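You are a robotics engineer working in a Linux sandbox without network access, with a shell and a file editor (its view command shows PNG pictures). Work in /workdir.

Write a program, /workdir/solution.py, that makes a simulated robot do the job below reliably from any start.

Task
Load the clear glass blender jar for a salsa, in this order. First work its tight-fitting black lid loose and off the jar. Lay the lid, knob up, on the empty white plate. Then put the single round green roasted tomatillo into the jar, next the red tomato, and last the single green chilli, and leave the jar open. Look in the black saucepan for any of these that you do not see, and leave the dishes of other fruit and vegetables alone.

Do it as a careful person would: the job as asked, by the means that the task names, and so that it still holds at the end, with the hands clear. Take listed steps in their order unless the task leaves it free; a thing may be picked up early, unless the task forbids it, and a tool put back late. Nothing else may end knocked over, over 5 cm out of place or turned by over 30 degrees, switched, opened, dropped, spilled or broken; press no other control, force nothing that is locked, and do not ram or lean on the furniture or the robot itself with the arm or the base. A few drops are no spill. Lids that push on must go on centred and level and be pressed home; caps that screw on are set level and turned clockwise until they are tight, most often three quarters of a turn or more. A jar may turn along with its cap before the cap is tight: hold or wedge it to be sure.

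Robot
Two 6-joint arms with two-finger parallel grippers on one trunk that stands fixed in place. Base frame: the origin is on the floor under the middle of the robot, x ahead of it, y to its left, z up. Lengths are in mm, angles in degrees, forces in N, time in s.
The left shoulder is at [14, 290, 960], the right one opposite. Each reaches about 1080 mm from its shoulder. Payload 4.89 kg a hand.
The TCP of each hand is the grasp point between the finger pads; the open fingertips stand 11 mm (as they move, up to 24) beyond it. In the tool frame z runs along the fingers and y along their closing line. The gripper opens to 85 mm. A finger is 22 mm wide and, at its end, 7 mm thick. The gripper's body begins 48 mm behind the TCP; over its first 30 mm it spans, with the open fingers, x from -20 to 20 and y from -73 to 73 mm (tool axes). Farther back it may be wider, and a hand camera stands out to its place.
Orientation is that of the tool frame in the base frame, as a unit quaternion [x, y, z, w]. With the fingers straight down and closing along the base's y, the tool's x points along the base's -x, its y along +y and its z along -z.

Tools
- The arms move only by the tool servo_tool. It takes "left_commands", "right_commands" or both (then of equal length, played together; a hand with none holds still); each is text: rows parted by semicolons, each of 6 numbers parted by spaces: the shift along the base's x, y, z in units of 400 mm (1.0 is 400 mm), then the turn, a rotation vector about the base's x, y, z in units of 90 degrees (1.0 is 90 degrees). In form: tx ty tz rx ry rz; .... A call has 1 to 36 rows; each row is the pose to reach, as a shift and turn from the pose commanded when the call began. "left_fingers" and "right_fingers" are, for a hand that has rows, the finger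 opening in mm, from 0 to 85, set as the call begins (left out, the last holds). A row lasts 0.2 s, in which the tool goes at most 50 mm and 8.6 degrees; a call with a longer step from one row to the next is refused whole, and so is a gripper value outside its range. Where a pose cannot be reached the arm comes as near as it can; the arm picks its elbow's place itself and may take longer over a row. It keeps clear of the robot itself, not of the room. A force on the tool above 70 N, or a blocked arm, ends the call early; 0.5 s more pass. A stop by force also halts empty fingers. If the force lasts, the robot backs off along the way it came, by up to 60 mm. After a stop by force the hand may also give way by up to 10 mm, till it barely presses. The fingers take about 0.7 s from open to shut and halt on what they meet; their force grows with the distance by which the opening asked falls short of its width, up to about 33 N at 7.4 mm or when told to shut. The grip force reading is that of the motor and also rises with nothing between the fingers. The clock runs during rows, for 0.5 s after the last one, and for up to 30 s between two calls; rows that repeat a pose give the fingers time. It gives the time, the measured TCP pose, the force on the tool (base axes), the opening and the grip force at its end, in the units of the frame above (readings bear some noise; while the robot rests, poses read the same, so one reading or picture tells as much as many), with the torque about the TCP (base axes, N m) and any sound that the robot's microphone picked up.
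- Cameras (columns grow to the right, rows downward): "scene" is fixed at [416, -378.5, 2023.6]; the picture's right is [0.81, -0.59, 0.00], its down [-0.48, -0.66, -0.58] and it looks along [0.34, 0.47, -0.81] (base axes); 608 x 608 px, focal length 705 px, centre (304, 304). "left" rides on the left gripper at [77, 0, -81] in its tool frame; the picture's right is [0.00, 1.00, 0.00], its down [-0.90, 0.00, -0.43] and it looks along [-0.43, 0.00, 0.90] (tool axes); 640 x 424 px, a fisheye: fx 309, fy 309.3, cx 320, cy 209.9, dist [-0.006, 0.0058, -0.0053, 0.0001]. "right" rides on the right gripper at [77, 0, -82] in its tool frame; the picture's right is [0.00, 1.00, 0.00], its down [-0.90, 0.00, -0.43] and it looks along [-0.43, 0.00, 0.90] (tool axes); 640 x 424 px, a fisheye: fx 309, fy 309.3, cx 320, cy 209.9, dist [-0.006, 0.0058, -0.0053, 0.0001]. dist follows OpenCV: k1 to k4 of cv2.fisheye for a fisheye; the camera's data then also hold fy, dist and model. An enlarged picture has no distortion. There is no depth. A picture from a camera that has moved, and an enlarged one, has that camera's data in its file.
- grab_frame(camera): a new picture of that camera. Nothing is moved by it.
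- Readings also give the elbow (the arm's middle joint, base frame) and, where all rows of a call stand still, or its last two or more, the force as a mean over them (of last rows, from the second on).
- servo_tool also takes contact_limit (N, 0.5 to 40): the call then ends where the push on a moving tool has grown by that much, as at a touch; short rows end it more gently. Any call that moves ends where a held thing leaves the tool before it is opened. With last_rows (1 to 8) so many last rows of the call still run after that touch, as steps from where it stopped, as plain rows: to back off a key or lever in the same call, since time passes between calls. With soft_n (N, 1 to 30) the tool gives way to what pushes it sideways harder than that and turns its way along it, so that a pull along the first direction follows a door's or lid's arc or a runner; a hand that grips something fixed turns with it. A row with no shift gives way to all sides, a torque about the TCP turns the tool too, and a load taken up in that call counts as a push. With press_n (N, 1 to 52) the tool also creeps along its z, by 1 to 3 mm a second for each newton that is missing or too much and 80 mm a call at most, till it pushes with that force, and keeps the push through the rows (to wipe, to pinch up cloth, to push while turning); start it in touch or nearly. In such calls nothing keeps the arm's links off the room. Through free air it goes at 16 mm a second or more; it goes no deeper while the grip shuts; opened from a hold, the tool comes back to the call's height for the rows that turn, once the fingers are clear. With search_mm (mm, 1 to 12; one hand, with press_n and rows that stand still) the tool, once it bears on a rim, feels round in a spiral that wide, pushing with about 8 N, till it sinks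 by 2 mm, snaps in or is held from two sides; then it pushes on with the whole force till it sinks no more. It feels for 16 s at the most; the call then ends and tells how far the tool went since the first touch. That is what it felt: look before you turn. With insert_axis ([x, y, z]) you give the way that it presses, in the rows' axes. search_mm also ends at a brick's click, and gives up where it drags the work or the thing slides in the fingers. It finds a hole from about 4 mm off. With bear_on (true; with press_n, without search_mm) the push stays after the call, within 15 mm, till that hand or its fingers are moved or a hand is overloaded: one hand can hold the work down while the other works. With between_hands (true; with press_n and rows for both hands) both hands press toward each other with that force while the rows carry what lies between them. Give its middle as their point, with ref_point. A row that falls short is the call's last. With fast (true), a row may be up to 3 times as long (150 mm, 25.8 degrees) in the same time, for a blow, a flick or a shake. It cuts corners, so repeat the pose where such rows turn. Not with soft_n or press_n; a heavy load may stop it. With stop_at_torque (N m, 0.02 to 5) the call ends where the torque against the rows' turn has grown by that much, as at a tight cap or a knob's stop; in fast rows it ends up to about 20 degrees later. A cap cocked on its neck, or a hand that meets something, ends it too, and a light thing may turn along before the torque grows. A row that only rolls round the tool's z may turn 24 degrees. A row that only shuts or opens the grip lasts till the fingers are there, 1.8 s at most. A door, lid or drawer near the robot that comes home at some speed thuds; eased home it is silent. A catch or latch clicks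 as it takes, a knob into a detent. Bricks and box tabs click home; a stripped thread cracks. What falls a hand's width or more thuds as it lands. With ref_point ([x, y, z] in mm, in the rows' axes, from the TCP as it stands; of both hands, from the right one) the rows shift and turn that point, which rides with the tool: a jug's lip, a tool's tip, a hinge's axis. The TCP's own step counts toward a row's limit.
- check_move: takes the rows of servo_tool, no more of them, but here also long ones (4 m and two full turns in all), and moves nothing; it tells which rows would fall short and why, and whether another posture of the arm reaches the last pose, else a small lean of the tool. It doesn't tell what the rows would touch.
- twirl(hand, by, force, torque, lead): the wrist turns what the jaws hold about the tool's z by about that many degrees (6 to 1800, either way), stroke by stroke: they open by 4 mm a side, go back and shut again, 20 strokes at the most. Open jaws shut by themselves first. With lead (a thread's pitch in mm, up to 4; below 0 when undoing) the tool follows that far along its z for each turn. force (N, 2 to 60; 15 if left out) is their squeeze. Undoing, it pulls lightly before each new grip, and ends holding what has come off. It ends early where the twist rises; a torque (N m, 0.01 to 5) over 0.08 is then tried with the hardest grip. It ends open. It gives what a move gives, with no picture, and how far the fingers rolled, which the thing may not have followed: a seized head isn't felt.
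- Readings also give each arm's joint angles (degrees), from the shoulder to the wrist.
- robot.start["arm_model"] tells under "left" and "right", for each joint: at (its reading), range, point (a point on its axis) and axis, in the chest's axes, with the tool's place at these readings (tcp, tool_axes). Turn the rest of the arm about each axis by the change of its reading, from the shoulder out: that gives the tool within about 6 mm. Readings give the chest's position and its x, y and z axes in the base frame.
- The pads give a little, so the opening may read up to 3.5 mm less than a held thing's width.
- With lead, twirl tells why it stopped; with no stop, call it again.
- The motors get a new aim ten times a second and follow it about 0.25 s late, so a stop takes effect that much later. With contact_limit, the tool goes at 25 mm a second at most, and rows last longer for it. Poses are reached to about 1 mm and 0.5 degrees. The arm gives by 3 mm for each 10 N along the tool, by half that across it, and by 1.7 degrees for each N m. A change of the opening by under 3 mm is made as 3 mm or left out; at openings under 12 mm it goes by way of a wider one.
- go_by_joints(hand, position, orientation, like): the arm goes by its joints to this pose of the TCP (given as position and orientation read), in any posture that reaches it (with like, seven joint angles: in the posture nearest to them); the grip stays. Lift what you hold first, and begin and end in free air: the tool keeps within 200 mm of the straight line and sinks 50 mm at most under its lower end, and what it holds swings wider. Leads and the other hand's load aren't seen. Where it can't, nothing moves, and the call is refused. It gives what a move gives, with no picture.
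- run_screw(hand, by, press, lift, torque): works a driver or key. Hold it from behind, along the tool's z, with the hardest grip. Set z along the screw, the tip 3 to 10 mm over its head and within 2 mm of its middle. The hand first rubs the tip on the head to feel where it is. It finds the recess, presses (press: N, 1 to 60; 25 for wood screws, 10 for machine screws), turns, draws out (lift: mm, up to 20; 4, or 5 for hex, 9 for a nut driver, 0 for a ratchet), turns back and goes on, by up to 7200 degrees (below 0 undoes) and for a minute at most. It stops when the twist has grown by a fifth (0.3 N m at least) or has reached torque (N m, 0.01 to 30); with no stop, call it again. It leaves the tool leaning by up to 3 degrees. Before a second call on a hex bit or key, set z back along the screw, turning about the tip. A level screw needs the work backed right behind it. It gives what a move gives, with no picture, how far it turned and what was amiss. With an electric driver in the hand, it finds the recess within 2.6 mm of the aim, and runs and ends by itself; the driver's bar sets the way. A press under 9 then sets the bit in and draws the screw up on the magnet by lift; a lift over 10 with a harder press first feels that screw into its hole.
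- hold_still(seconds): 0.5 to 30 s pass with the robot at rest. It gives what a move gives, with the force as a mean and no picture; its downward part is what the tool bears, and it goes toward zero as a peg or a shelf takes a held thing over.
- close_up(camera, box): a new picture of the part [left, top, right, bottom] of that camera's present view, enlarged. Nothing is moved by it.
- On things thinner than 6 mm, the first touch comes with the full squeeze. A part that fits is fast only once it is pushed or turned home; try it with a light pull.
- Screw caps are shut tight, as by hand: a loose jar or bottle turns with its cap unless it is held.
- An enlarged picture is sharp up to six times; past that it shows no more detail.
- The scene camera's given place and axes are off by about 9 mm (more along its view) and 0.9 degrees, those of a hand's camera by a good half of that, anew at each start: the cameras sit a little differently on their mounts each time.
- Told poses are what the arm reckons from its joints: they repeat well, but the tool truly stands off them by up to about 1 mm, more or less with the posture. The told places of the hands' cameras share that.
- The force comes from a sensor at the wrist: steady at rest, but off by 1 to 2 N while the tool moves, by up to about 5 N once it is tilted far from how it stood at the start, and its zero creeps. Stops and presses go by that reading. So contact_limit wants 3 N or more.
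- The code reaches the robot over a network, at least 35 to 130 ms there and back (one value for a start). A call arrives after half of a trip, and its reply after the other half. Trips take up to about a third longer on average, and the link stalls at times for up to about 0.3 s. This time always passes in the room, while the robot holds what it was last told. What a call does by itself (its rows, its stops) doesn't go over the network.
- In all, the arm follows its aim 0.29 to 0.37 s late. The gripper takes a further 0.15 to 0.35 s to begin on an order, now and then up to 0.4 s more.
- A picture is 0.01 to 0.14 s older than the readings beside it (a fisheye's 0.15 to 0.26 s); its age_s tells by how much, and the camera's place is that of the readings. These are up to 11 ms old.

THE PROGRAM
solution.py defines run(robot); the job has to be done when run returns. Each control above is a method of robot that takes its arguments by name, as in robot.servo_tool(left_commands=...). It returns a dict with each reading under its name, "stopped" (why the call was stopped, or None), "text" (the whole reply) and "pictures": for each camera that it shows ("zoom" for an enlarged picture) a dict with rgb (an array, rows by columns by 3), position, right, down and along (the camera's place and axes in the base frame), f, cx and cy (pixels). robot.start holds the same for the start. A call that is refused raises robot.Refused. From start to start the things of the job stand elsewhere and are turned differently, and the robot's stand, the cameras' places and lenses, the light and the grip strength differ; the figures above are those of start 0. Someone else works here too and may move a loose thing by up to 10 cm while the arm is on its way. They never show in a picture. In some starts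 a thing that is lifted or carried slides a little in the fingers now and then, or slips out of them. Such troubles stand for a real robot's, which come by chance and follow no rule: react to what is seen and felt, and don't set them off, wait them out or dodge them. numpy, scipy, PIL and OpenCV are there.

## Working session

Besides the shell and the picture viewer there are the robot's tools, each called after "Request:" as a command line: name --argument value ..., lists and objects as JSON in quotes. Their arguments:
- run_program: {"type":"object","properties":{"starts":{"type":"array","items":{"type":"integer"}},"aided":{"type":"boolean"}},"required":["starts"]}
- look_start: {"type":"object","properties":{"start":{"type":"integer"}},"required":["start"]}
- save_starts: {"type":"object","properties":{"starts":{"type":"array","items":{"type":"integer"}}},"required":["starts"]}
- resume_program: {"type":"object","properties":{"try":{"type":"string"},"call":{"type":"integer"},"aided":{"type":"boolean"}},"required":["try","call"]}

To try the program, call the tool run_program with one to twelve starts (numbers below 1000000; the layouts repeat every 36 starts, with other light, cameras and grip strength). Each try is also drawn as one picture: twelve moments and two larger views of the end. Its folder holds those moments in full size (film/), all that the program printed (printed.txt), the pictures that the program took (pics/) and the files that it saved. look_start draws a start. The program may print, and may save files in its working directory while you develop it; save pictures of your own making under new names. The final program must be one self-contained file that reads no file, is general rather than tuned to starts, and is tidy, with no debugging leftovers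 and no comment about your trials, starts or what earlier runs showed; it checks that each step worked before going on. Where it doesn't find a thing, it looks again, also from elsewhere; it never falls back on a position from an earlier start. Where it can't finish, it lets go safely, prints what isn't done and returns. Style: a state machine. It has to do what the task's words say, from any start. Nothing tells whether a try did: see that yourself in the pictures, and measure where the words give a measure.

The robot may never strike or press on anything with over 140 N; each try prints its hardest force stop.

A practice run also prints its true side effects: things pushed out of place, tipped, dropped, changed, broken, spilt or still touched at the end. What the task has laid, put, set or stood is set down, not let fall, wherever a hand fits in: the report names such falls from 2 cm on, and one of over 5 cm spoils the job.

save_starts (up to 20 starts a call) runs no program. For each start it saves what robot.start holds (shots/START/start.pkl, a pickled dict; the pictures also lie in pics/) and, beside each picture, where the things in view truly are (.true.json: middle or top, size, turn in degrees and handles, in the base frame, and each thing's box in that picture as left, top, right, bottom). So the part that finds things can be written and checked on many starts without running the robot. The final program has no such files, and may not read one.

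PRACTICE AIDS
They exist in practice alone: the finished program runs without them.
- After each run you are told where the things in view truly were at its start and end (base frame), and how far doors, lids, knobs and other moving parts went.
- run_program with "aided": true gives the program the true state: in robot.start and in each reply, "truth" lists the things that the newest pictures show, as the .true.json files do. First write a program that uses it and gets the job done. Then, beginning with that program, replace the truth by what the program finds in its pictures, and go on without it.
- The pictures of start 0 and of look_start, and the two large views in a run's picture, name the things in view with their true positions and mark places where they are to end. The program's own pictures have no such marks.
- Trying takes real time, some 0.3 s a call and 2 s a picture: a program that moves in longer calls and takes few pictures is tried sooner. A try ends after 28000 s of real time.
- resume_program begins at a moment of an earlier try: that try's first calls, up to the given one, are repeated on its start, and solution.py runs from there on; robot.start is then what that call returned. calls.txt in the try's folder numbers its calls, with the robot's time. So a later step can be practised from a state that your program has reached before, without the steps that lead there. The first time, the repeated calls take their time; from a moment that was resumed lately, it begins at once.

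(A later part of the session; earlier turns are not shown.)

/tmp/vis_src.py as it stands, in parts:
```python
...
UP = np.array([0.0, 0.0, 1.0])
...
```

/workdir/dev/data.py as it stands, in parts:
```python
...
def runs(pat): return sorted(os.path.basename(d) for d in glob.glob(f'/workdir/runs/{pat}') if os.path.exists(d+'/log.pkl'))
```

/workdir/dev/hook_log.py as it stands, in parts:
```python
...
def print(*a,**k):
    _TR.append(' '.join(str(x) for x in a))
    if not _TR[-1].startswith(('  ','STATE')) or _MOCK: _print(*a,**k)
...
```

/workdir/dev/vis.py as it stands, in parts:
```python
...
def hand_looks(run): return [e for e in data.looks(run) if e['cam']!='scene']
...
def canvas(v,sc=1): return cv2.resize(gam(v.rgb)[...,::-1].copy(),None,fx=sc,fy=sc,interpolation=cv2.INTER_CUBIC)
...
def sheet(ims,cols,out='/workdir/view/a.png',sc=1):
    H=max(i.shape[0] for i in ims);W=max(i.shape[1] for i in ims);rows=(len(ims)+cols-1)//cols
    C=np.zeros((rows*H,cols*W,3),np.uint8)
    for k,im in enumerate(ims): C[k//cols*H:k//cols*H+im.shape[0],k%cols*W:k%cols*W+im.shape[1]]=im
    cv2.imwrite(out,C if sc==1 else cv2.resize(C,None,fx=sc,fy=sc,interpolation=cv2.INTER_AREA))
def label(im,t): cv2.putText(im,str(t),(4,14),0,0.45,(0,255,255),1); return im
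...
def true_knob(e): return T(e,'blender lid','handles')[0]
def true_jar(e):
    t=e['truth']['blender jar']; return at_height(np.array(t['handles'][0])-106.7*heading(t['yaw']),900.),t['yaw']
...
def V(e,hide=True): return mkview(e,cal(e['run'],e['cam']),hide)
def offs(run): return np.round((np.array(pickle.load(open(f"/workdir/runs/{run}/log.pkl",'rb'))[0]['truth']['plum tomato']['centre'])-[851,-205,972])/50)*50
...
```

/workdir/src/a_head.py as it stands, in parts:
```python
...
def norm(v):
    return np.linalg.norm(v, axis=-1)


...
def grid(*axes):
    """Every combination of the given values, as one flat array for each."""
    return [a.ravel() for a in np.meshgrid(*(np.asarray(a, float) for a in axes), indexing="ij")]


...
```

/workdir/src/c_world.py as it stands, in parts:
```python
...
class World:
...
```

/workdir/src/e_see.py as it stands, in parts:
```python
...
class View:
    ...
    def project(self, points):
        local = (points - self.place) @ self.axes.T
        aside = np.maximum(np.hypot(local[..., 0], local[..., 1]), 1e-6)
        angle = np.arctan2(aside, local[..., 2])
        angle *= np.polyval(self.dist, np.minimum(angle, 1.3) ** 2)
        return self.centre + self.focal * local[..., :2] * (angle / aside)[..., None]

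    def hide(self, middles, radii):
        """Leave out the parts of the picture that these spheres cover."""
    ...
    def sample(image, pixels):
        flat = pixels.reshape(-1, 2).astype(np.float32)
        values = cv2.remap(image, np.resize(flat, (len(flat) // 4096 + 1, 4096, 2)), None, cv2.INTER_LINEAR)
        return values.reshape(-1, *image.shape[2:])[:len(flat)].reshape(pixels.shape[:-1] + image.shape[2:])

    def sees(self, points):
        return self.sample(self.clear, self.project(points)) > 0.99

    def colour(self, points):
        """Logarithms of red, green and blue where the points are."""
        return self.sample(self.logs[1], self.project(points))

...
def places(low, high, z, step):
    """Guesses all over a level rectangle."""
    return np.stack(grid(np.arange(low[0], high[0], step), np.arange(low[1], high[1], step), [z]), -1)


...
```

```bash
cd /workdir && for f in dev/hook_log.py dev/hook_truth.py dev/hook_collect.py dev/mock.py dev/data.py dev/vis.py dev/v8.py dev/v6.py dev/tile.py; do echo "### $f"; cat $f; done; ls runs; ls runs/016_start0 runs/017_start108 2>/dev/null | head -50
```

```text
### dev/hook_log.py


# ======================= DEV: logging =======================
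import pickle as _pk, time as _tm, traceback as _tb
_N={TOMATILLO:'roasted tomatillo',TOMATO:'plum tomato',CHILLI:'jalapeno chilli'}
_print=print; _TR=[]
def print(*a,**k):
    _TR.append(' '.join(str(x) for x in a))
    if not _TR[-1].startswith(('  ','STATE')) or _MOCK: _print(*a,**k)
_MOCK=False
class _Rob:
    def __init__(s,r):
        s.r=r; s.start=r.start; s.Refused=r.Refused; s.n=0; s.truth={}; s.log=[]; s.clock=0; s.job=None; s.note(r.start,'start',{})
    def note(s,r,name,kw):
        s.clock=r.get('clock',s.clock); ch=[]
        for t in r.get('truth') or []:
            o=s.truth.get(t['name'])
            if o and 'yaw' in t and 'tilt' in t and t['name']!='lid' and 'centre' in t:
                d=np.linalg.norm(np.subtract(o['centre'],t['centre']))
                if d>2.5 or abs(wrap(o['yaw']-t['yaw']))>3 or abs(o['tilt']-t['tilt'])>1.5: ch.append('%s %s y%d t%d'%(t['name'].split()[-1],[int(v) for v in t['centre']],t['yaw'],t['tilt']))
            s.truth[t['name']]=t
        e={'n':s.n,'name':name,'kw':{k:v for k,v in kw.items() if 'commands' not in k},'truth':dict(s.truth),'r':{k:v for k,v in r.items() if k not in('pictures','text','truth')}}
        s.log.append(e)
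        if name=='servo_tool':
            h='left' if 'left_commands' in kw else 'right'
            print('  #%d %.1f %s rows%d'%(s.n,s.clock,h[0],kw[h+'_commands'].count(';')+1),e['kw'] or '',r[h+'_position'],'F',r[h+'_wrist_force'],'op',r[h+'_opening'],r[h+'_grip_force'],(r['stopped'] or '')[8:75],r.get('heard') or '',*(['|']+ch if ch else []))
        else: print('  #%d %s'%(s.n,name),*kw.values(),*(['|']+ch if ch else []))
    def __getattr__(s,name):
        f=getattr(s.r,name)
        def g(**kw):
            s.n+=1; r=f(**kw); s.note(r,name,kw); return r
        return g
_R=None
def _wrapstate(name):
    f=getattr(Job,name)
    def g(self,*a,**k):
        print('STATE',name,'t=%.0f'%_R.clock); return f(self,*a,**k)
    setattr(Job,name,g)
for _n in ('survey','slide_jar','turn_jar','pull_lid','take_lid','lay_lid','pick','deliver','set_down','turn_back','check','recover','give_up'): _wrapstate(_n)
_look0=Job.look
def _look(self,*cams):
    import copy,sys
    out=[]
    for c in cams:
        out+=_look0(self,c)
        _R.log[-1].update(why=sys._getframe(1).f_code.co_name,readings={k:v for k,v in self.driver.readings.items() if k not in('pictures','text','truth','arm_model')},
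            load={h:self.load(h) for h in HANDS},held=None if self.held is None else (self.held.hand,self.held.kind and self.held.kind.name,self.held.middle),loaded=[k.name for k in self.loaded],
            world={k:copy.deepcopy(getattr(self.world,k)) for k in ('jar','handle','knob','plate','pan','stove_edge')},items={k.name:(i.middle,i.yaw) for k,i in self.world.items.items()})
    return out
Job.look=_look
def run(robot):
    global _R
    _R=_Rob(robot); t=_tm.process_time()
    try:
        _R.job=Job(_R); _R.job.run()
    except Exception: print(_tb.format_exc())
    finally:
        _pk.dump(_R.log,open('log.pkl','wb'))
        print('END clock %.0f calls %d cpu %.0f troubles %d'%(_R.clock,_R.n,_tm.process_time()-t,_R.job.troubles))
        open('trace.txt','w').write('\n'.join(_TR)+'\n')
### dev/hook_truth.py


# ======================= DEV: truth instead of vision =======================
def _c(n): return np.array(_R.truth[n]['centre'],float) if n in _R.truth else None
def _jar():
    t=_R.truth['blender jar']; h=np.array(t['handles'][0],float); return at_height(h-106.7*heading(t['yaw']),COUNTER_Z),t['yaw']
_OFF=[]
def _off():
    if not _OFF: _OFF.append(np.round((_c('plum tomato')-[851,-205,972])/50)*50)
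    return _OFF[0]
def find_stove_edge(views): return -26+_off()[1]
def find_pan(views,world,near=None): return np.array([843,-247,947.])+_off()
def find_plate(views,world,near=None): return at_height(_c('enamel plate'),COUNTER_Z)
def find_knob(views,world,near=None): return np.array(_R.truth['blender lid']['handles'][0],float)
def find_jar(views,world,near=None): return _jar()[0]
def find_handle(views,world,near=None): return _jar()[1]
def find_item(kind,views,world,near=None):
    return Item(kind,_c(_N[kind]),_R.truth[_N[kind]]['yaw']) if _N[kind] in _R.truth else None
def is_in_jar(kind,views,world): return norm((_c(_N[kind])-_jar()[0])[:2])<60
def find_clutter(views,world):
    p=_R.start['pictures']['scene']; im=p['rgb'].astype(float)+4
    r,g,b=im[...,0],im[...,1],im[...,2]
    m=((r>1.9*g)&(g>1.25*b)&(r>70)).astype(int)
    X,Y=np.meshgrid(np.arange(1060,1150,4.)+_off()[0],np.arange(-100,600,4.)); sc=0
    for z in np.linspace(920,1170,12):
        for dx,dy in ((0,0),(20,0),(-20,0),(0,20),(0,-20)):
            d=np.stack([X+dx,Y+dy,X*0+z],-1)-p['position']; zz=d@p['along']
            uv=np.stack([p['cx']+p['f']*(d@p['right'])/zz,p['cy']+p['f']*(d@p['down'])/zz],-1).round().astype(int)
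            ok=(uv>=0).all(-1)&(uv<608).all(-1); uv=uv.clip(0,607)
            sc=sc+m[uv[...,1],uv[...,0]]*ok
    w=sc>=sc.max()-1; ob=np.array([X[w].mean(),Y[w].mean()])
    if sc.max()<5: ob=np.array([1100,400])+_off()[:2]
    return [(ob,45,1190),(ob+[55,-150],32,1100),(ob+[110,-200],32,1200),(ob+[30,110],45,1000),(ob+[20,190],55,1180)]
### dev/hook_collect.py


def _collect(self):
    self.take_stock(self.look())if False else None
    w=self.world; w.stove_edge=find_stove_edge([]); w.jar=find_jar([],w); w.handle=find_handle([],w); w.knob=find_knob([],w)
    for lookout in LOOKOUTS:
        for hand in HANDS: self.go_to(hand,*lookout[hand])
        self.look('left','right')
Job.run=_collect
### dev/mock.py
import sys,copy,io,contextlib,os,time; sys.path.insert(0,'/workdir/dev')
import util, numpy as np, glob
src=''.join(open(f).read() for f in sorted(glob.glob('/workdir/src/[a-g]_*.py')))+open('/workdir/dev/hook_log.py').read()+open('/workdir/dev/hook_truth.py').read()
src+='''
Eyes.look=lambda s,c,b: s.driver.robot.grab_frame(camera=c)
_MOCK=True
Eyes.first_look=lambda s,b: None
Eyes.calibrate=lambda *a,**k: None
'''
os.makedirs('/tmp/mock',exist_ok=True); open('/tmp/mock/sol.py','w').write(src)
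class Mock:
    class Refused(Exception): pass
    def __init__(s,i,M):
        s.M=M; s.start=util.start(i); s.T=copy.deepcopy(util.truth(i)); s.start['truth']=copy.deepcopy(list(s.T.values()))
        s.r={k:v for k,v in s.start.items() if k not in('pictures','truth')}; s.att={}; s.lidon=True; s.clock=0
    def pose(s,h): return np.array(s.r[h+'_position']),s.M['Rotation'].from_quat(s.r[h+'_orientation']).as_matrix()
    def reply(s):
        s.r['clock']=s.clock; return {**copy.deepcopy(s.r),'truth':copy.deepcopy(list(s.T.values()))}
    def grab_frame(s,camera): return {'pictures':{camera:None},'truth':copy.deepcopy(list(s.T.values()))}
    def hold_still(s,seconds): return s.reply()
    def servo_tool(s,**kw):
        M=s.M; Rot=M['Rotation']; h='left' if 'left_commands' in kw else 'right'
        rows=np.array([[float(v) for v in r.split()] for r in kw[h+'_commands'].split(';')]); assert len(rows)<=36
        p,R=s.pose(h); P=np.vstack([p,p+rows[:,:3]*400]); Q=np.concatenate([[R],Rot.from_rotvec(rows[:,3:]*90,degrees=True).as_matrix()@R])
        assert np.linalg.norm(np.diff(P,axis=0),axis=1).max()<=50, np.linalg.norm(np.diff(P,axis=0),axis=1)
        assert M['turn_between'](Q[1:],Q[:-1]).max()<=8.6, M['turn_between'](Q[1:],Q[:-1])
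        q=M['joints_for'](h,P,Q); assert np.isfinite(q).all() and (np.abs(q[:,5])<175).all(), q
        s.clock+=0.2*len(rows)+0.8+(np.linalg.norm(P[-1]-p)/25 if 'contact_limit' in kw else 0)
        f=kw.get(h+'_fingers')
        if f is not None:
            w=None; name=None
            J=s.T['blender jar']; ax=np.array(J['handles'][0])-106.7*M['heading'](J['yaw'])
            for n,wd,c in (('blender lid',39.5,s.T['blender lid']['handles'][0]),('blender jar',16,J['handles'][0]),('roasted tomatillo',36,None),('plum tomato',46.5,None),('jalapeno chilli',26,None)):
                c=s.T[n]['centre'] if c is None else c
                if np.linalg.norm(p-c)<25: w,name=wd,n
            if w is None and abs(np.linalg.norm((p-ax)[:2])-70)<7 and 1110<p[2]<1146: w,name=6,'blender jar'
            if w is not None and f<w: s.r[h+'_opening']=w; s.r[h+'_grip_force']=min(25,3*(w-f)); s.att[h]=name
            else:
                s.r[h+'_opening']=f; s.r[h+'_grip_force']=0; n=s.att.pop(h,None)
                if n and 'blender' not in n and s.T[n]['centre'][2]>1050: s.T[n]['centre'][2]=940
        P1,Q1=P[-1].copy(),Q[-1]
        if 'contact_limit' in kw and h in s.att and P1[2]<990: P1[2]+=6
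        D=Q1@R.T; names=[s.att[h]] if h in s.att else []
        if names==['blender lid'] and s.lidon:
            if len(s.att)==2 and P1[2]>p[2]+10: s.lidon=False
            else: names.append('blender jar')
        for n in names:
            t=s.T[n]; t['centre']=list(P1+D@(np.array(t['centre'])-p)); t['yaw']=M['bearing'](D@M['heading'](t['yaw']))
            if 'handles' in t: t['handles']=[list(P1+D@(np.array(t['handles'][0])-p))]
        s.r[h+'_position']=[round(float(v),1) for v in P1]; s.r[h+'_orientation']=list(Rot.from_matrix(Q1).as_quat())
        q=M['joints_for'](h,P1,Q1); s.r[h+'_joint angles']=[q[0],q[1],0,*q[2:]]
        return s.reply()
os.chdir('/tmp/mock')
for i in ([int(a) for a in sys.argv[1:]] or range(36)):
    M={'__name__':'__main__'}; exec(compile(src,'/tmp/mock/sol.py','exec'),M); m=Mock(i,M); b=io.StringIO()
    with contextlib.redirect_stdout(b): M['run'](m)
    o=b.getvalue(); open(f'/tmp/mock/{i}.txt','w').write(o)
    L=o.splitlines()
    print(i,' '.join(l.split()[1] for l in L if l.startswith('STATE'))[:260]); print('    ',*[l for l in L if not l.startswith(('STATE','  #'))][-6:],sep=' / ',flush=True)
### dev/data.py
"""dataset of looks from logged runs"""
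import pickle,glob,json,cv2,numpy as np,os
def loadpic(f):
    p=json.load(open(f[:-4]+'.json'));p={k:(np.array(v) if isinstance(v,list) else v) for k,v in p.items()}
    p['rgb']=cv2.imread(f)[:,:,::-1].copy();return p
def looks(run):
    L=pickle.load(open(f'/workdir/runs/{run}/log.pkl','rb'))
    F=sorted(f for f in glob.glob(f'/workdir/runs/{run}/pics/*.png') if not os.path.basename(f).startswith('000'))
    G=[e for e in L if e['name'] in('grab_frame','close_up')]
    assert len(F)==len(G),(run,len(F),len(G))
    for e,f in zip(G,F): e['file']=f; e['run']=run; e['cam']=e['kw']['camera']
    return G
def runs(pat): return sorted(os.path.basename(d) for d in glob.glob(f'/workdir/runs/{pat}') if os.path.exists(d+'/log.pkl'))
### dev/vis.py
import sys,glob,pickle; sys.path.insert(0,'/workdir/dev')
import data
exec(compile(''.join(open(f).read() for f in sorted(glob.glob('/workdir/src/[a-e]_*.py'))),'/tmp/vis_src.py','exec'))
open('/tmp/vis_src.py','w').write(''.join(open(f).read() for f in sorted(glob.glob('/workdir/src/[a-e]_*.py'))))
def pose_of(e):
    r=e['readings'];h=e['cam']
    return np.array(r[h+'_position'],float),Rotation.from_quat(r[h+'_orientation']).as_matrix(),r[h+'_opening']
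def hand_looks(run): return [e for e in data.looks(run) if e['cam']!='scene']
def gam(im,g=0.55): return (255*(im/255.)**g).astype(np.uint8)
def canvas(v,sc=1): return cv2.resize(gam(v.rgb)[...,::-1].copy(),None,fx=sc,fy=sc,interpolation=cv2.INTER_CUBIC)
def dots(im,v,P,sc=1,col=(0,255,0),r=0):
    for u in (v.project(np.asarray(P,float).reshape(-1,3))+0.5)*sc-0.5:
        if np.isfinite(u).all() and abs(u).max()<1e4: cv2.circle(im,(int(round(u[0])),int(round(u[1]))),r,col,-1)
def sheet(ims,cols,out='/workdir/view/a.png',sc=1):
    H=max(i.shape[0] for i in ims);W=max(i.shape[1] for i in ims);rows=(len(ims)+cols-1)//cols
    C=np.zeros((rows*H,cols*W,3),np.uint8)
    for k,im in enumerate(ims): C[k//cols*H:k//cols*H+im.shape[0],k%cols*W:k%cols*W+im.shape[1]]=im
    cv2.imwrite(out,C if sc==1 else cv2.resize(C,None,fx=sc,fy=sc,interpolation=cv2.INTER_AREA))
def label(im,t): cv2.putText(im,str(t),(4,14),0,0.45,(0,255,255),1); return im
def T(e,n,k='centre'):
    t=e['truth'].get(n); return None if t is None else np.array(t[k],float)
def true_knob(e): return T(e,'blender lid','handles')[0]
def true_jar(e):
    t=e['truth']['blender jar']; return at_height(np.array(t['handles'][0])-106.7*heading(t['yaw']),900.),t['yaw']
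def bodies_of(e):
    r=e['readings']; return [body_spheres(h,np.array(r[h+'_joint angles'])[[0,1,3,4,5,6]],r[h+'_opening'],e['load'][h]) for h in HANDS]
def mkview(e,err=np.zeros(3),hide=True):
    v=View(data.loadpic(e['file']),err)
    if hide:
        for m,r in bodies_of(e): v.hide(m,r+4)
    return v
def draw(im,v,edges,sc=1,slack=0):
    for E in edges:
        st,w=v.steps(E,slack)
        for p,s,ww,w0 in zip(E.points[0],st[0],w[0],np.broadcast_to(E.weight,st.shape)[0]):
            if w0>0: dots(im,v,p,sc,(255,0,0) if ww==0 else (0,255,0) if s>0.4 else (0,255,255) if s>0 else (0,0,255),1 if sc>1 else 0)
import os
_CAL=pickle.load(open('/tmp/cal.pkl','rb')) if os.path.exists('/tmp/cal.pkl') else {}
def cal(run,h):
    if (run,h) not in _CAL:
        vs=[View(data.loadpic(f'/workdir/runs/{run}/pics/000_{h}.png'),np.zeros(3))]+[mkview(e,hide=False) for e in hand_looks(run) if e['cam']==h][:1]
        _CAL[run,h]=find_mount_error(vs)[0]; pickle.dump(_CAL,open('/tmp/cal.pkl','wb'))
    return _CAL[run,h]
def V(e,hide=True): return mkview(e,cal(e['run'],e['cam']),hide)
def offs(run): return np.round((np.array(pickle.load(open(f"/workdir/runs/{run}/log.pkl",'rb'))[0]['truth']['plum tomato']['centre'])-[851,-205,972])/50)*50
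def ortho(v,x0,x1,y0,y1,z,sc,off=np.zeros(3),step=50):
    X,Y=np.meshgrid(np.arange(x1,x0,-1/sc),np.arange(y1,y0,-1/sc),indexing='ij')
    im=gam(v.sample(v.rgb,v.project(np.stack([X,Y,X*0+z],-1)+off)).clip(0,255))[...,::-1].copy()
    for x in range(x0,x1,step):
        r=min(int((x1-x)*sc),im.shape[0]-1); im[r,::4]=(0,255,255); cv2.putText(im,str(x),(1,r-2),0,0.35,(0,255,255))
    for y in range(y0,y1,step):
        c=min(int((y1-y)*sc),im.shape[1]-1); im[::4,c]=(0,255,255); cv2.putText(im,str(y),(c+1,10),0,0.35,(0,255,255))
    return im
_good=good; SC=[]
def good(found,least):
    SC.append(found[1]); return _good(found,least)
def err(a,b,n=2): return '   --    ' if a is None else ' '.join('%4.0f'%x for x in (a-b)[:n])
NAMES={TOMATILLO:'roasted tomatillo',TOMATO:'plum tomato',CHILLI:'jalapeno chilli'}
### dev/v8.py
exec(open('/workdir/dev/vis.py').read())
import time
print('run corner | pan | plate | knob | jar | handle | tomatillo | tomato | chilli')
for run in data.runs('017*')[int(sys.argv[1])::2]:
    G=hand_looks(run); vs=[V(e) for e in G[:int(sys.argv[2])]]; e=G[3]; o=offs(run); t=time.time(); w=World(); out=[]
    def rep(x,tr,n=2): out.append(err(x,tr,n)+' (%.2f)'%SC[-1]); return x
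    w.corner=rep(find_corner(vs),o+[648,-35,900])
    w.pan=rep(find_pan(vs,w),o+[850.5,-241,947]); w.plate=rep(find_plate(vs,w),T(e,'enamel plate'))
    w.knob=rep(find_knob(vs,w),true_knob(e)); rep(find_jar(vs,w),true_jar(e)[0]); w.jar=at_height(w.knob,900)
    h=find_handle(vs,w); out.append('%s (%.2f)'%('--' if h is None else '%4.0f'%wrap(h-true_jar(e)[1]),SC[-1]))
    for k in RECIPE:
        it=find_item(k,vs,w); rep(None if it is None else np.r_[it.middle[:2],0],np.r_[T(e,NAMES[k])[:2],0])
    print(run[-3:],'|'.join(out),'%.0fs'%(time.time()-t),flush=True)
### dev/v6.py
__name__='x'
exec(open('/workdir/dev/v4.py').read())
E=[e for run in data.runs('016*') for e in hand_looks(run)]
E2=[e for run in data.runs('017*') for e in hand_looks(run)]
which=sys.argv[1]
if which=='a':
    S=[(V(e),true_jar(e)[0]) for e in E if e['why'] in('measure_jar',)][::2]+[(V(e),true_jar(e)[0]) for e in E if e['why'] in('check',)][::3]
    def make(P):
        def o(view,j):
            return [ring_edge(view,j+P[0]*UP,P[1],0.5,(COOL,),64,1),ring_edge(view,j+P[0]*UP,P[2],0.3,(-COOL,),64,-1),
                    *[side_edges(view,j+30*UP,j+225*UP,(P[3],P[4]),0.4,(COOL,),16)],
                    ring_edge(view,j+P[5]*UP,P[6],0.3,(-LIGHT,COOL),32,-1)]
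        return o
    tune(S,make,[236,73,67,53,72,1,49],(1.5,),bias=False)
    S=[(V(e),np.r_[true_jar(e)[0],true_jar(e)[1]]) for e in [e for e in E if e['why'] in('measure_handle','check','measure_jar')][::3]+E2[::4]]
    def make(P):
        def o(view,g):
            c=[g[:,:3]+r*heading(g[:,3])+z*UP for r,z in((76,P[0]),(P[1],P[2]),(P[3],P[4]),(62,P[5]))]
            return [side_edges(view,a,b,(P[6],P[6]),w,(COOL,LIGHT*2),n) for a,b,w,n in zip(c,c[1:],(0.2,0.6,0.2),(4,12,4))]
        return o
    tune(S,make,[211,107,211,105,81,70,9],(2.5,1.5),bias=False,step=2)
else:
    S=[(V(e),at_height(T(e,'enamel plate'),900)) for e in E2[::2]+[e for e in E if e['why']=='measure' and e['cam']=='left']]
    make=lambda P: lambda view,g:[ring_edge(view,g+P[0]*UP,P[1],1,(COOL,),48)]
    tune(S,make,[22,102],(4,2),bias=False,step=2)
    def offs(e): return np.round((np.array(pickle.load(open(f"/workdir/runs/{e['run']}/log.pkl",'rb'))[0]['truth']['plum tomato']['centre'])-[851,-205,972])/50)*50
    S=[(V(e),offs(e)) for e in E2[1::6]+[e for e in E if e['why']=='measure_item' and e['cam']=='right']]
    make=lambda P: lambda view,g:[ring_edge(view,g+P[:3],P[3],1,(COOL,2*LIGHT,-2*LIGHT),64)]
    tune(S,make,[843,-247,1035,107],(3,1.5),bias=False,step=2)
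### dev/tile.py
import sys,cv2,numpy as np
# tile.py out cols scale files...
out,cols,sc=sys.argv[1],int(sys.argv[2]),float(sys.argv[3])
ims=[]
for f in sys.argv[4:]:
    im=cv2.imread(f); im=cv2.resize(im,None,fx=sc,fy=sc,interpolation=cv2.INTER_AREA if sc<1 else cv2.INTER_CUBIC)
    cv2.putText(im,'/'.join(f.split('/')[-3::2])[:-4],(4,14),0,0.45,(0,255,255),1); ims.append(im)
H=max(i.shape[0] for i in ims);W=max(i.shape[1] for i in ims)
rows=(len(ims)+cols-1)//cols
C=np.zeros((rows*H,cols*W,3),np.uint8)
for k,im in enumerate(ims): C[k//cols*H:k//cols*H+im.shape[0],k%cols*W:k%cols*W+im.shape[1]]=im
cv2.imwrite(out,C)
003_start1
004_start1
005_start1
006_start1
007_start1
008_start1
009_start41
009_start5
009_start7
009_start9
010_start7
011_start7
012_start7
013_start7
014_start7
015_start0
015_start10
015_start13
015_start17
015_start20
015_start3
015_start30
015_start4
016_start0
016_start10
016_start13
016_start17
016_start20
016_start3
016_start30
016_start4
017_start108
017_start109
017_start110
017_start111
017_start115
017_start118
017_start119
017_start123
017_start126
017_start127
017_start135
017_start137
runs/016_start0:
calls.txt
film
film.png
log.pkl
pics
printed.txt
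solution.py
trace.txt

runs/017_start108:
calls.txt
film
film.png
log.pkl
pics
printed.txt
solution.py
trace.txt
```

```bash
cd /workdir && ls runs/017_start110/pics | head -20; cat > /tmp/t.py <<'E'
exec(open('/workdir/dev/vis.py').read())
ims=[]
for run in ('017_start110','017_start126'):
    for e in hand_looks(run): ims.append(label(canvas(V(e)),run+' '+e['cam']))
sheet(ims,2,sc=1)
E
python /tmp/t.py
```

```text
000_left.json
000_left.png
000_right.json
000_right.png
000_scene.json
000_scene.png
004_left.json
004_left.png
005_right.json
005_right.png
008_left.json
008_left.png
009_right.json
009_right.png
```

View /workdir/view/a.png

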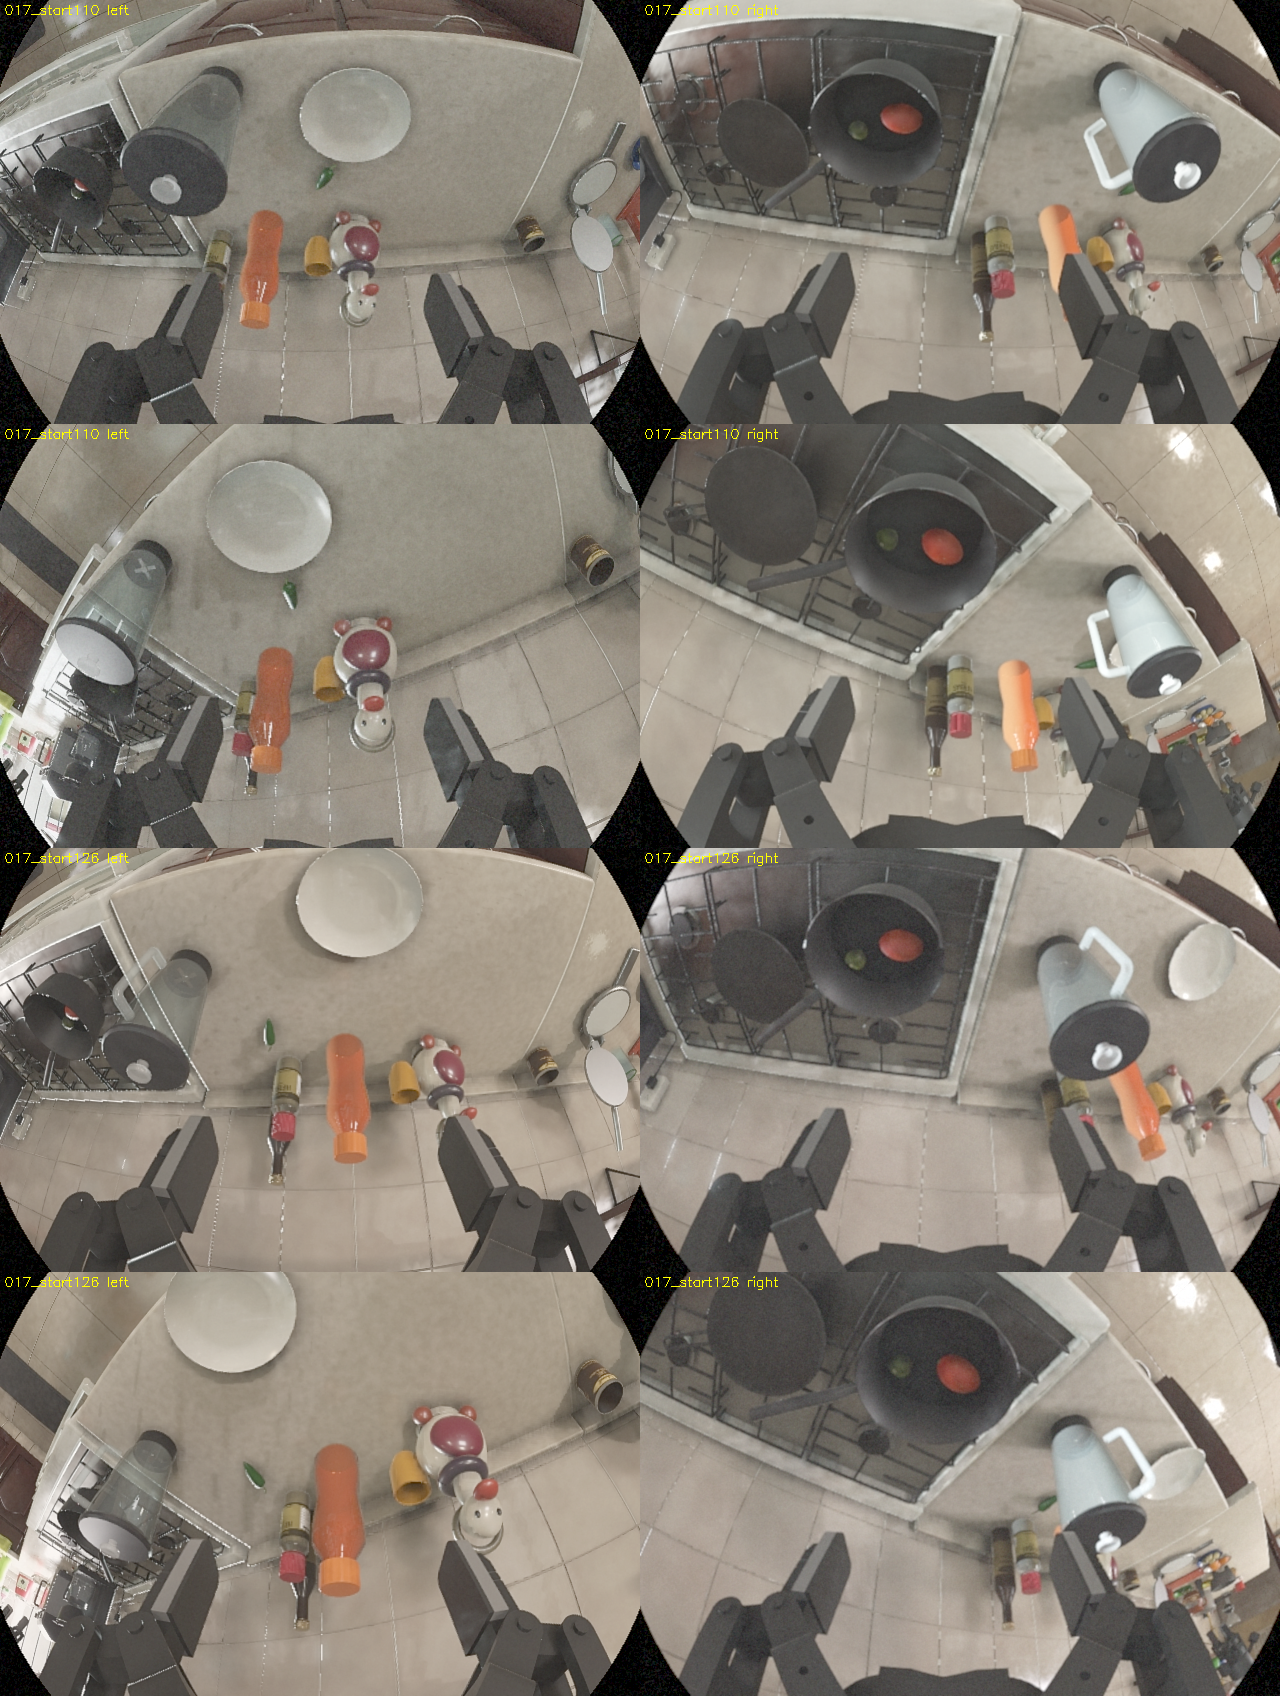

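```bash
cd /workdir && cat > dev/v9.py <<'E'
exec(open('/workdir/dev/vis.py').read())
def foreign(view,feet):
    counter=np.median(view.colour(feet[view.sees(feet)]),0)
    d=view.logs[1]-counter
    light=d.mean(-1); tint=norm(d-light[...,None])
    g=view.logs[1].mean(-1); 
    e=np.hypot(cv2.Sobel(g,-1,1,0),cv2.Sobel(g,-1,0,1))/8
    return light,tint,e
ims=[]
for run in sys.argv[1:]:
    G=hand_looks(run); o=offs(run); c=o+[648,-35,900]
    feet=places(c+(20,20,0),c+(560,900,0),900,10.)
    for e in G[:3]:
        v=V(e); light,tint,ed=foreign(v,feet)
        im=np.stack([(-light/0.6).clip(0,1),(tint/0.15).clip(0,1),(ed/0.08).clip(0,1)],-1)*255*v.clear[...,None]
        ims.append(im.astype(np.uint8))
sheet(ims,3,sc=0.75)
E
python dev/v9.py 017_start110 017_start126 017_start108
```

```text
(no output)
```

View /workdir/view/a.png

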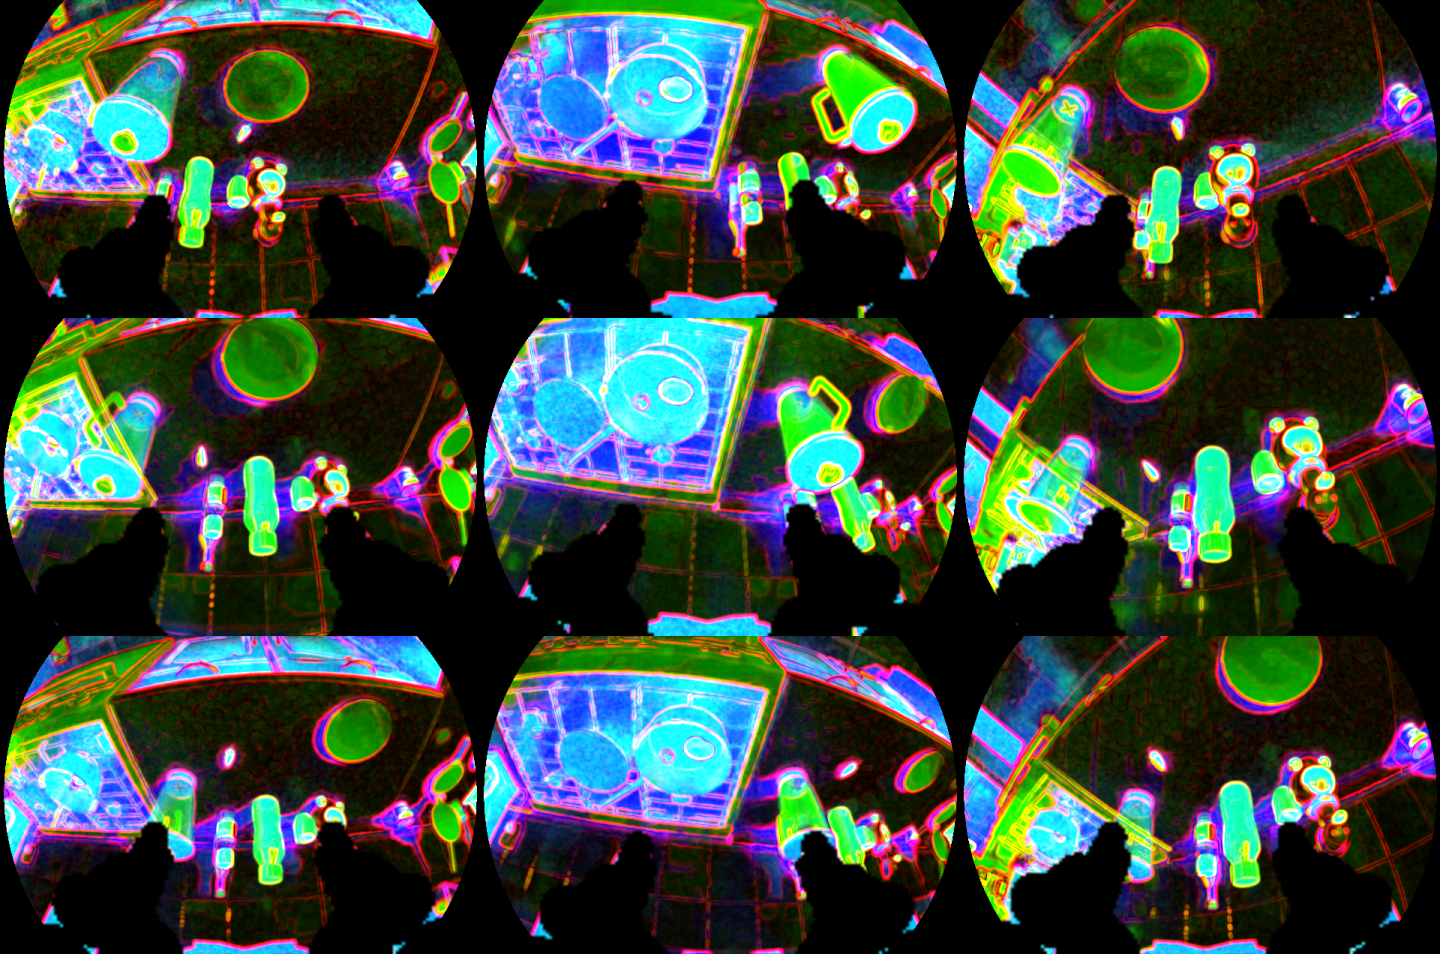

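```bash
cd /workdir && cat > dev/v9.py <<'E'
exec(open('/workdir/dev/vis.py').read())
def stands_out(view,feet):
    d=view.logs[1]-np.median(view.colour(feet[view.sees(feet)]),0)
    light=d.mean(-1)
    mask=(norm(d-light[...,None])>0.15)|(light<-0.75)|(np.hypot(*np.gradient(light))>0.05)
    return cv2.morphologyEx(mask.astype(np.float32),cv2.MORPH_CLOSE,np.ones((7,7)))
ims=[]
for run in data.runs('017*'):
    G=hand_looks(run); o=offs(run); c=o+[648,-35,900]
    st=5.
    xs,ys=np.arange(20,600,st),np.arange(20,900,st)
    feet=c+np.stack(grid(xs,ys,[0]),-1)
    w=World(jar=true_jar(G[3])[0],handle=true_jar(G[3])[1],knob=true_knob(G[3]))
    H=np.array([20,40,60,80,100.])
    P=feet+H[:,None,None]*UP
    occ=np.ones(P.shape[:2]); cnt=np.zeros(P.shape[:2])
    for e in G:
        v=V(e); 
        v.hide(w.jar+np.linspace(20,250,8)[:,None]*UP,np.linspace(55,80,8))
        m=stands_out(v,feet); s=v.sees(P); cnt+=s
        occ=np.minimum(occ,np.where(s,v.sample(m,v.project(P)),1))
    occ=(occ*(cnt>=2)).mean(0).reshape(len(xs),len(ys))
    im=cv2.cvtColor((occ*255).astype(np.uint8),cv2.COLOR_GRAY2BGR)
    im[(cnt<2).all(0).reshape(occ.shape)]=(90,0,0)
    im=cv2.resize(im,None,fx=2.5,fy=2.5,interpolation=cv2.INTER_NEAREST)
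    for n,t in G[3]['truth'].items():
        p=(np.array(t['centre'])-c-20)[:2]/st*2.5; cv2.circle(im,(int(p[1]),int(p[0])),4,(0,0,255),1)
    ims.append(label(im,run))
print(list(G[3]['truth']))
sheet(ims,3)
E
python dev/v9.py
```

```text
['blender jar', 'blender lid', 'enamel plate', 'roasted tomatillo', 'plum tomato', 'jalapeno chilli', 'saucepan']
```

View /workdir/view/a.png

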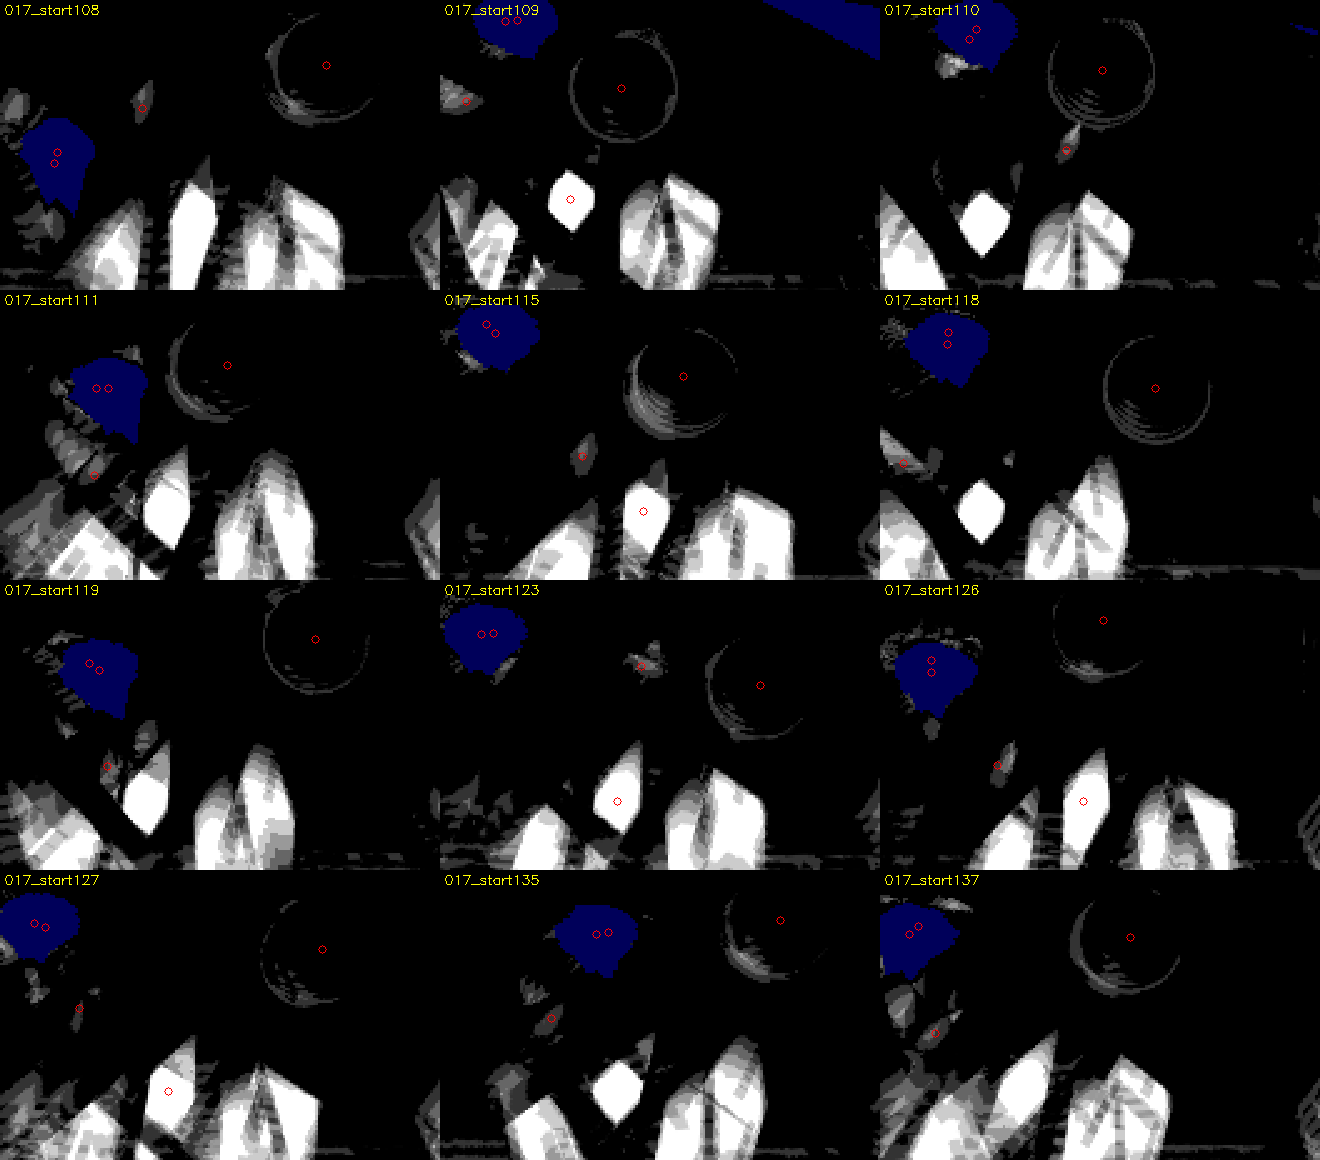

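```bash
cd /workdir && cat runs/016_start0/printed.txt | head -30; grep -n "STATE\|jar \[" runs/016_start0/trace.txt | cut -c1-220 | head -50
```

```text
Could not put it into the jar: the right hand cannot reach it.
Could not turn the jar back: the left hand cannot reach it.
Could not turn the jar back: the left hand cannot reach it.
Could not turn the jar back: the left hand cannot reach it.
Could not turn the jar back: the left hand cannot reach it.
Could not turn the jar back: the left hand cannot reach it.
Could not turn the jar back: the left hand cannot reach it.
Could not turn the jar back: the left hand cannot reach it.
Could not turn the jar back: the left hand cannot reach it.
Could not turn the jar back: the left hand cannot reach it.
Could not turn the jar back: the left hand cannot reach it.
The jar is loaded and open.
END clock 319 calls 178 cpu 10 troubles 0
2:STATE survey t=0
8:STATE turn_jar t=6
14:  #11 22.7 l rows12  [1016.6, 103.9, 1174.3] F [-0.8, -2.1, -0.4] op 38.7 31.2   | jar [1033, 78, 1017] y-62 t0 lid [1022, 100, 1150] y-62 t0
18:STATE turn_jar t=26
24:  #20 40.6 l rows13  [1016.5, 105.2, 1174.6] F [-1.2, -2.7, 0.2] op 38.7 31.6   | jar [1009, 80, 1018] y-119 t0 lid [1021, 101, 1150] y-119 t0
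28:STATE pull_lid t=44
45:STATE lay_lid t=80
46:  #40 84.3 l rows17  [847.4, 630.9, 1012.7] F [2.0, 0.5, -0.2] op 39.2 32.8   | jar [1089, 114, 1017] y-116 t0 lid [849, 640, 986] y-29 t0
57:STATE pick t=99
67:STATE deliver t=120
71:STATE recover t=124
72:STATE survey t=124
77:STATE deliver t=126
78:STATE set_down t=126
84:STATE pick t=136
95:STATE deliver t=160
102:STATE pick t=168
113:STATE deliver t=192
114:STATE set_down t=192
120:STATE pick t=202
130:STATE deliver t=224
137:STATE pick t=234
147:STATE deliver t=252
154:STATE turn_back t=260
156:STATE recover t=260
157:STATE survey t=260
163:STATE turn_back t=267
166:STATE recover t=270
167:STATE survey t=270
172:STATE turn_back t=273
175:STATE recover t=276
176:STATE survey t=276
181:STATE turn_back t=279
184:STATE recover t=282
185:STATE survey t=282
190:STATE turn_back t=284
193:STATE recover t=287
194:STATE survey t=287
199:STATE turn_back t=290
202:STATE recover t=293
203:STATE survey t=293
208:STATE turn_back t=296
211:STATE recover t=299
212:STATE survey t=299
217:STATE turn_back t=302
220:STATE recover t=305
221:STATE survey t=305
226:STATE turn_back t=308
229:STATE recover t=311
230:STATE survey t=311
```

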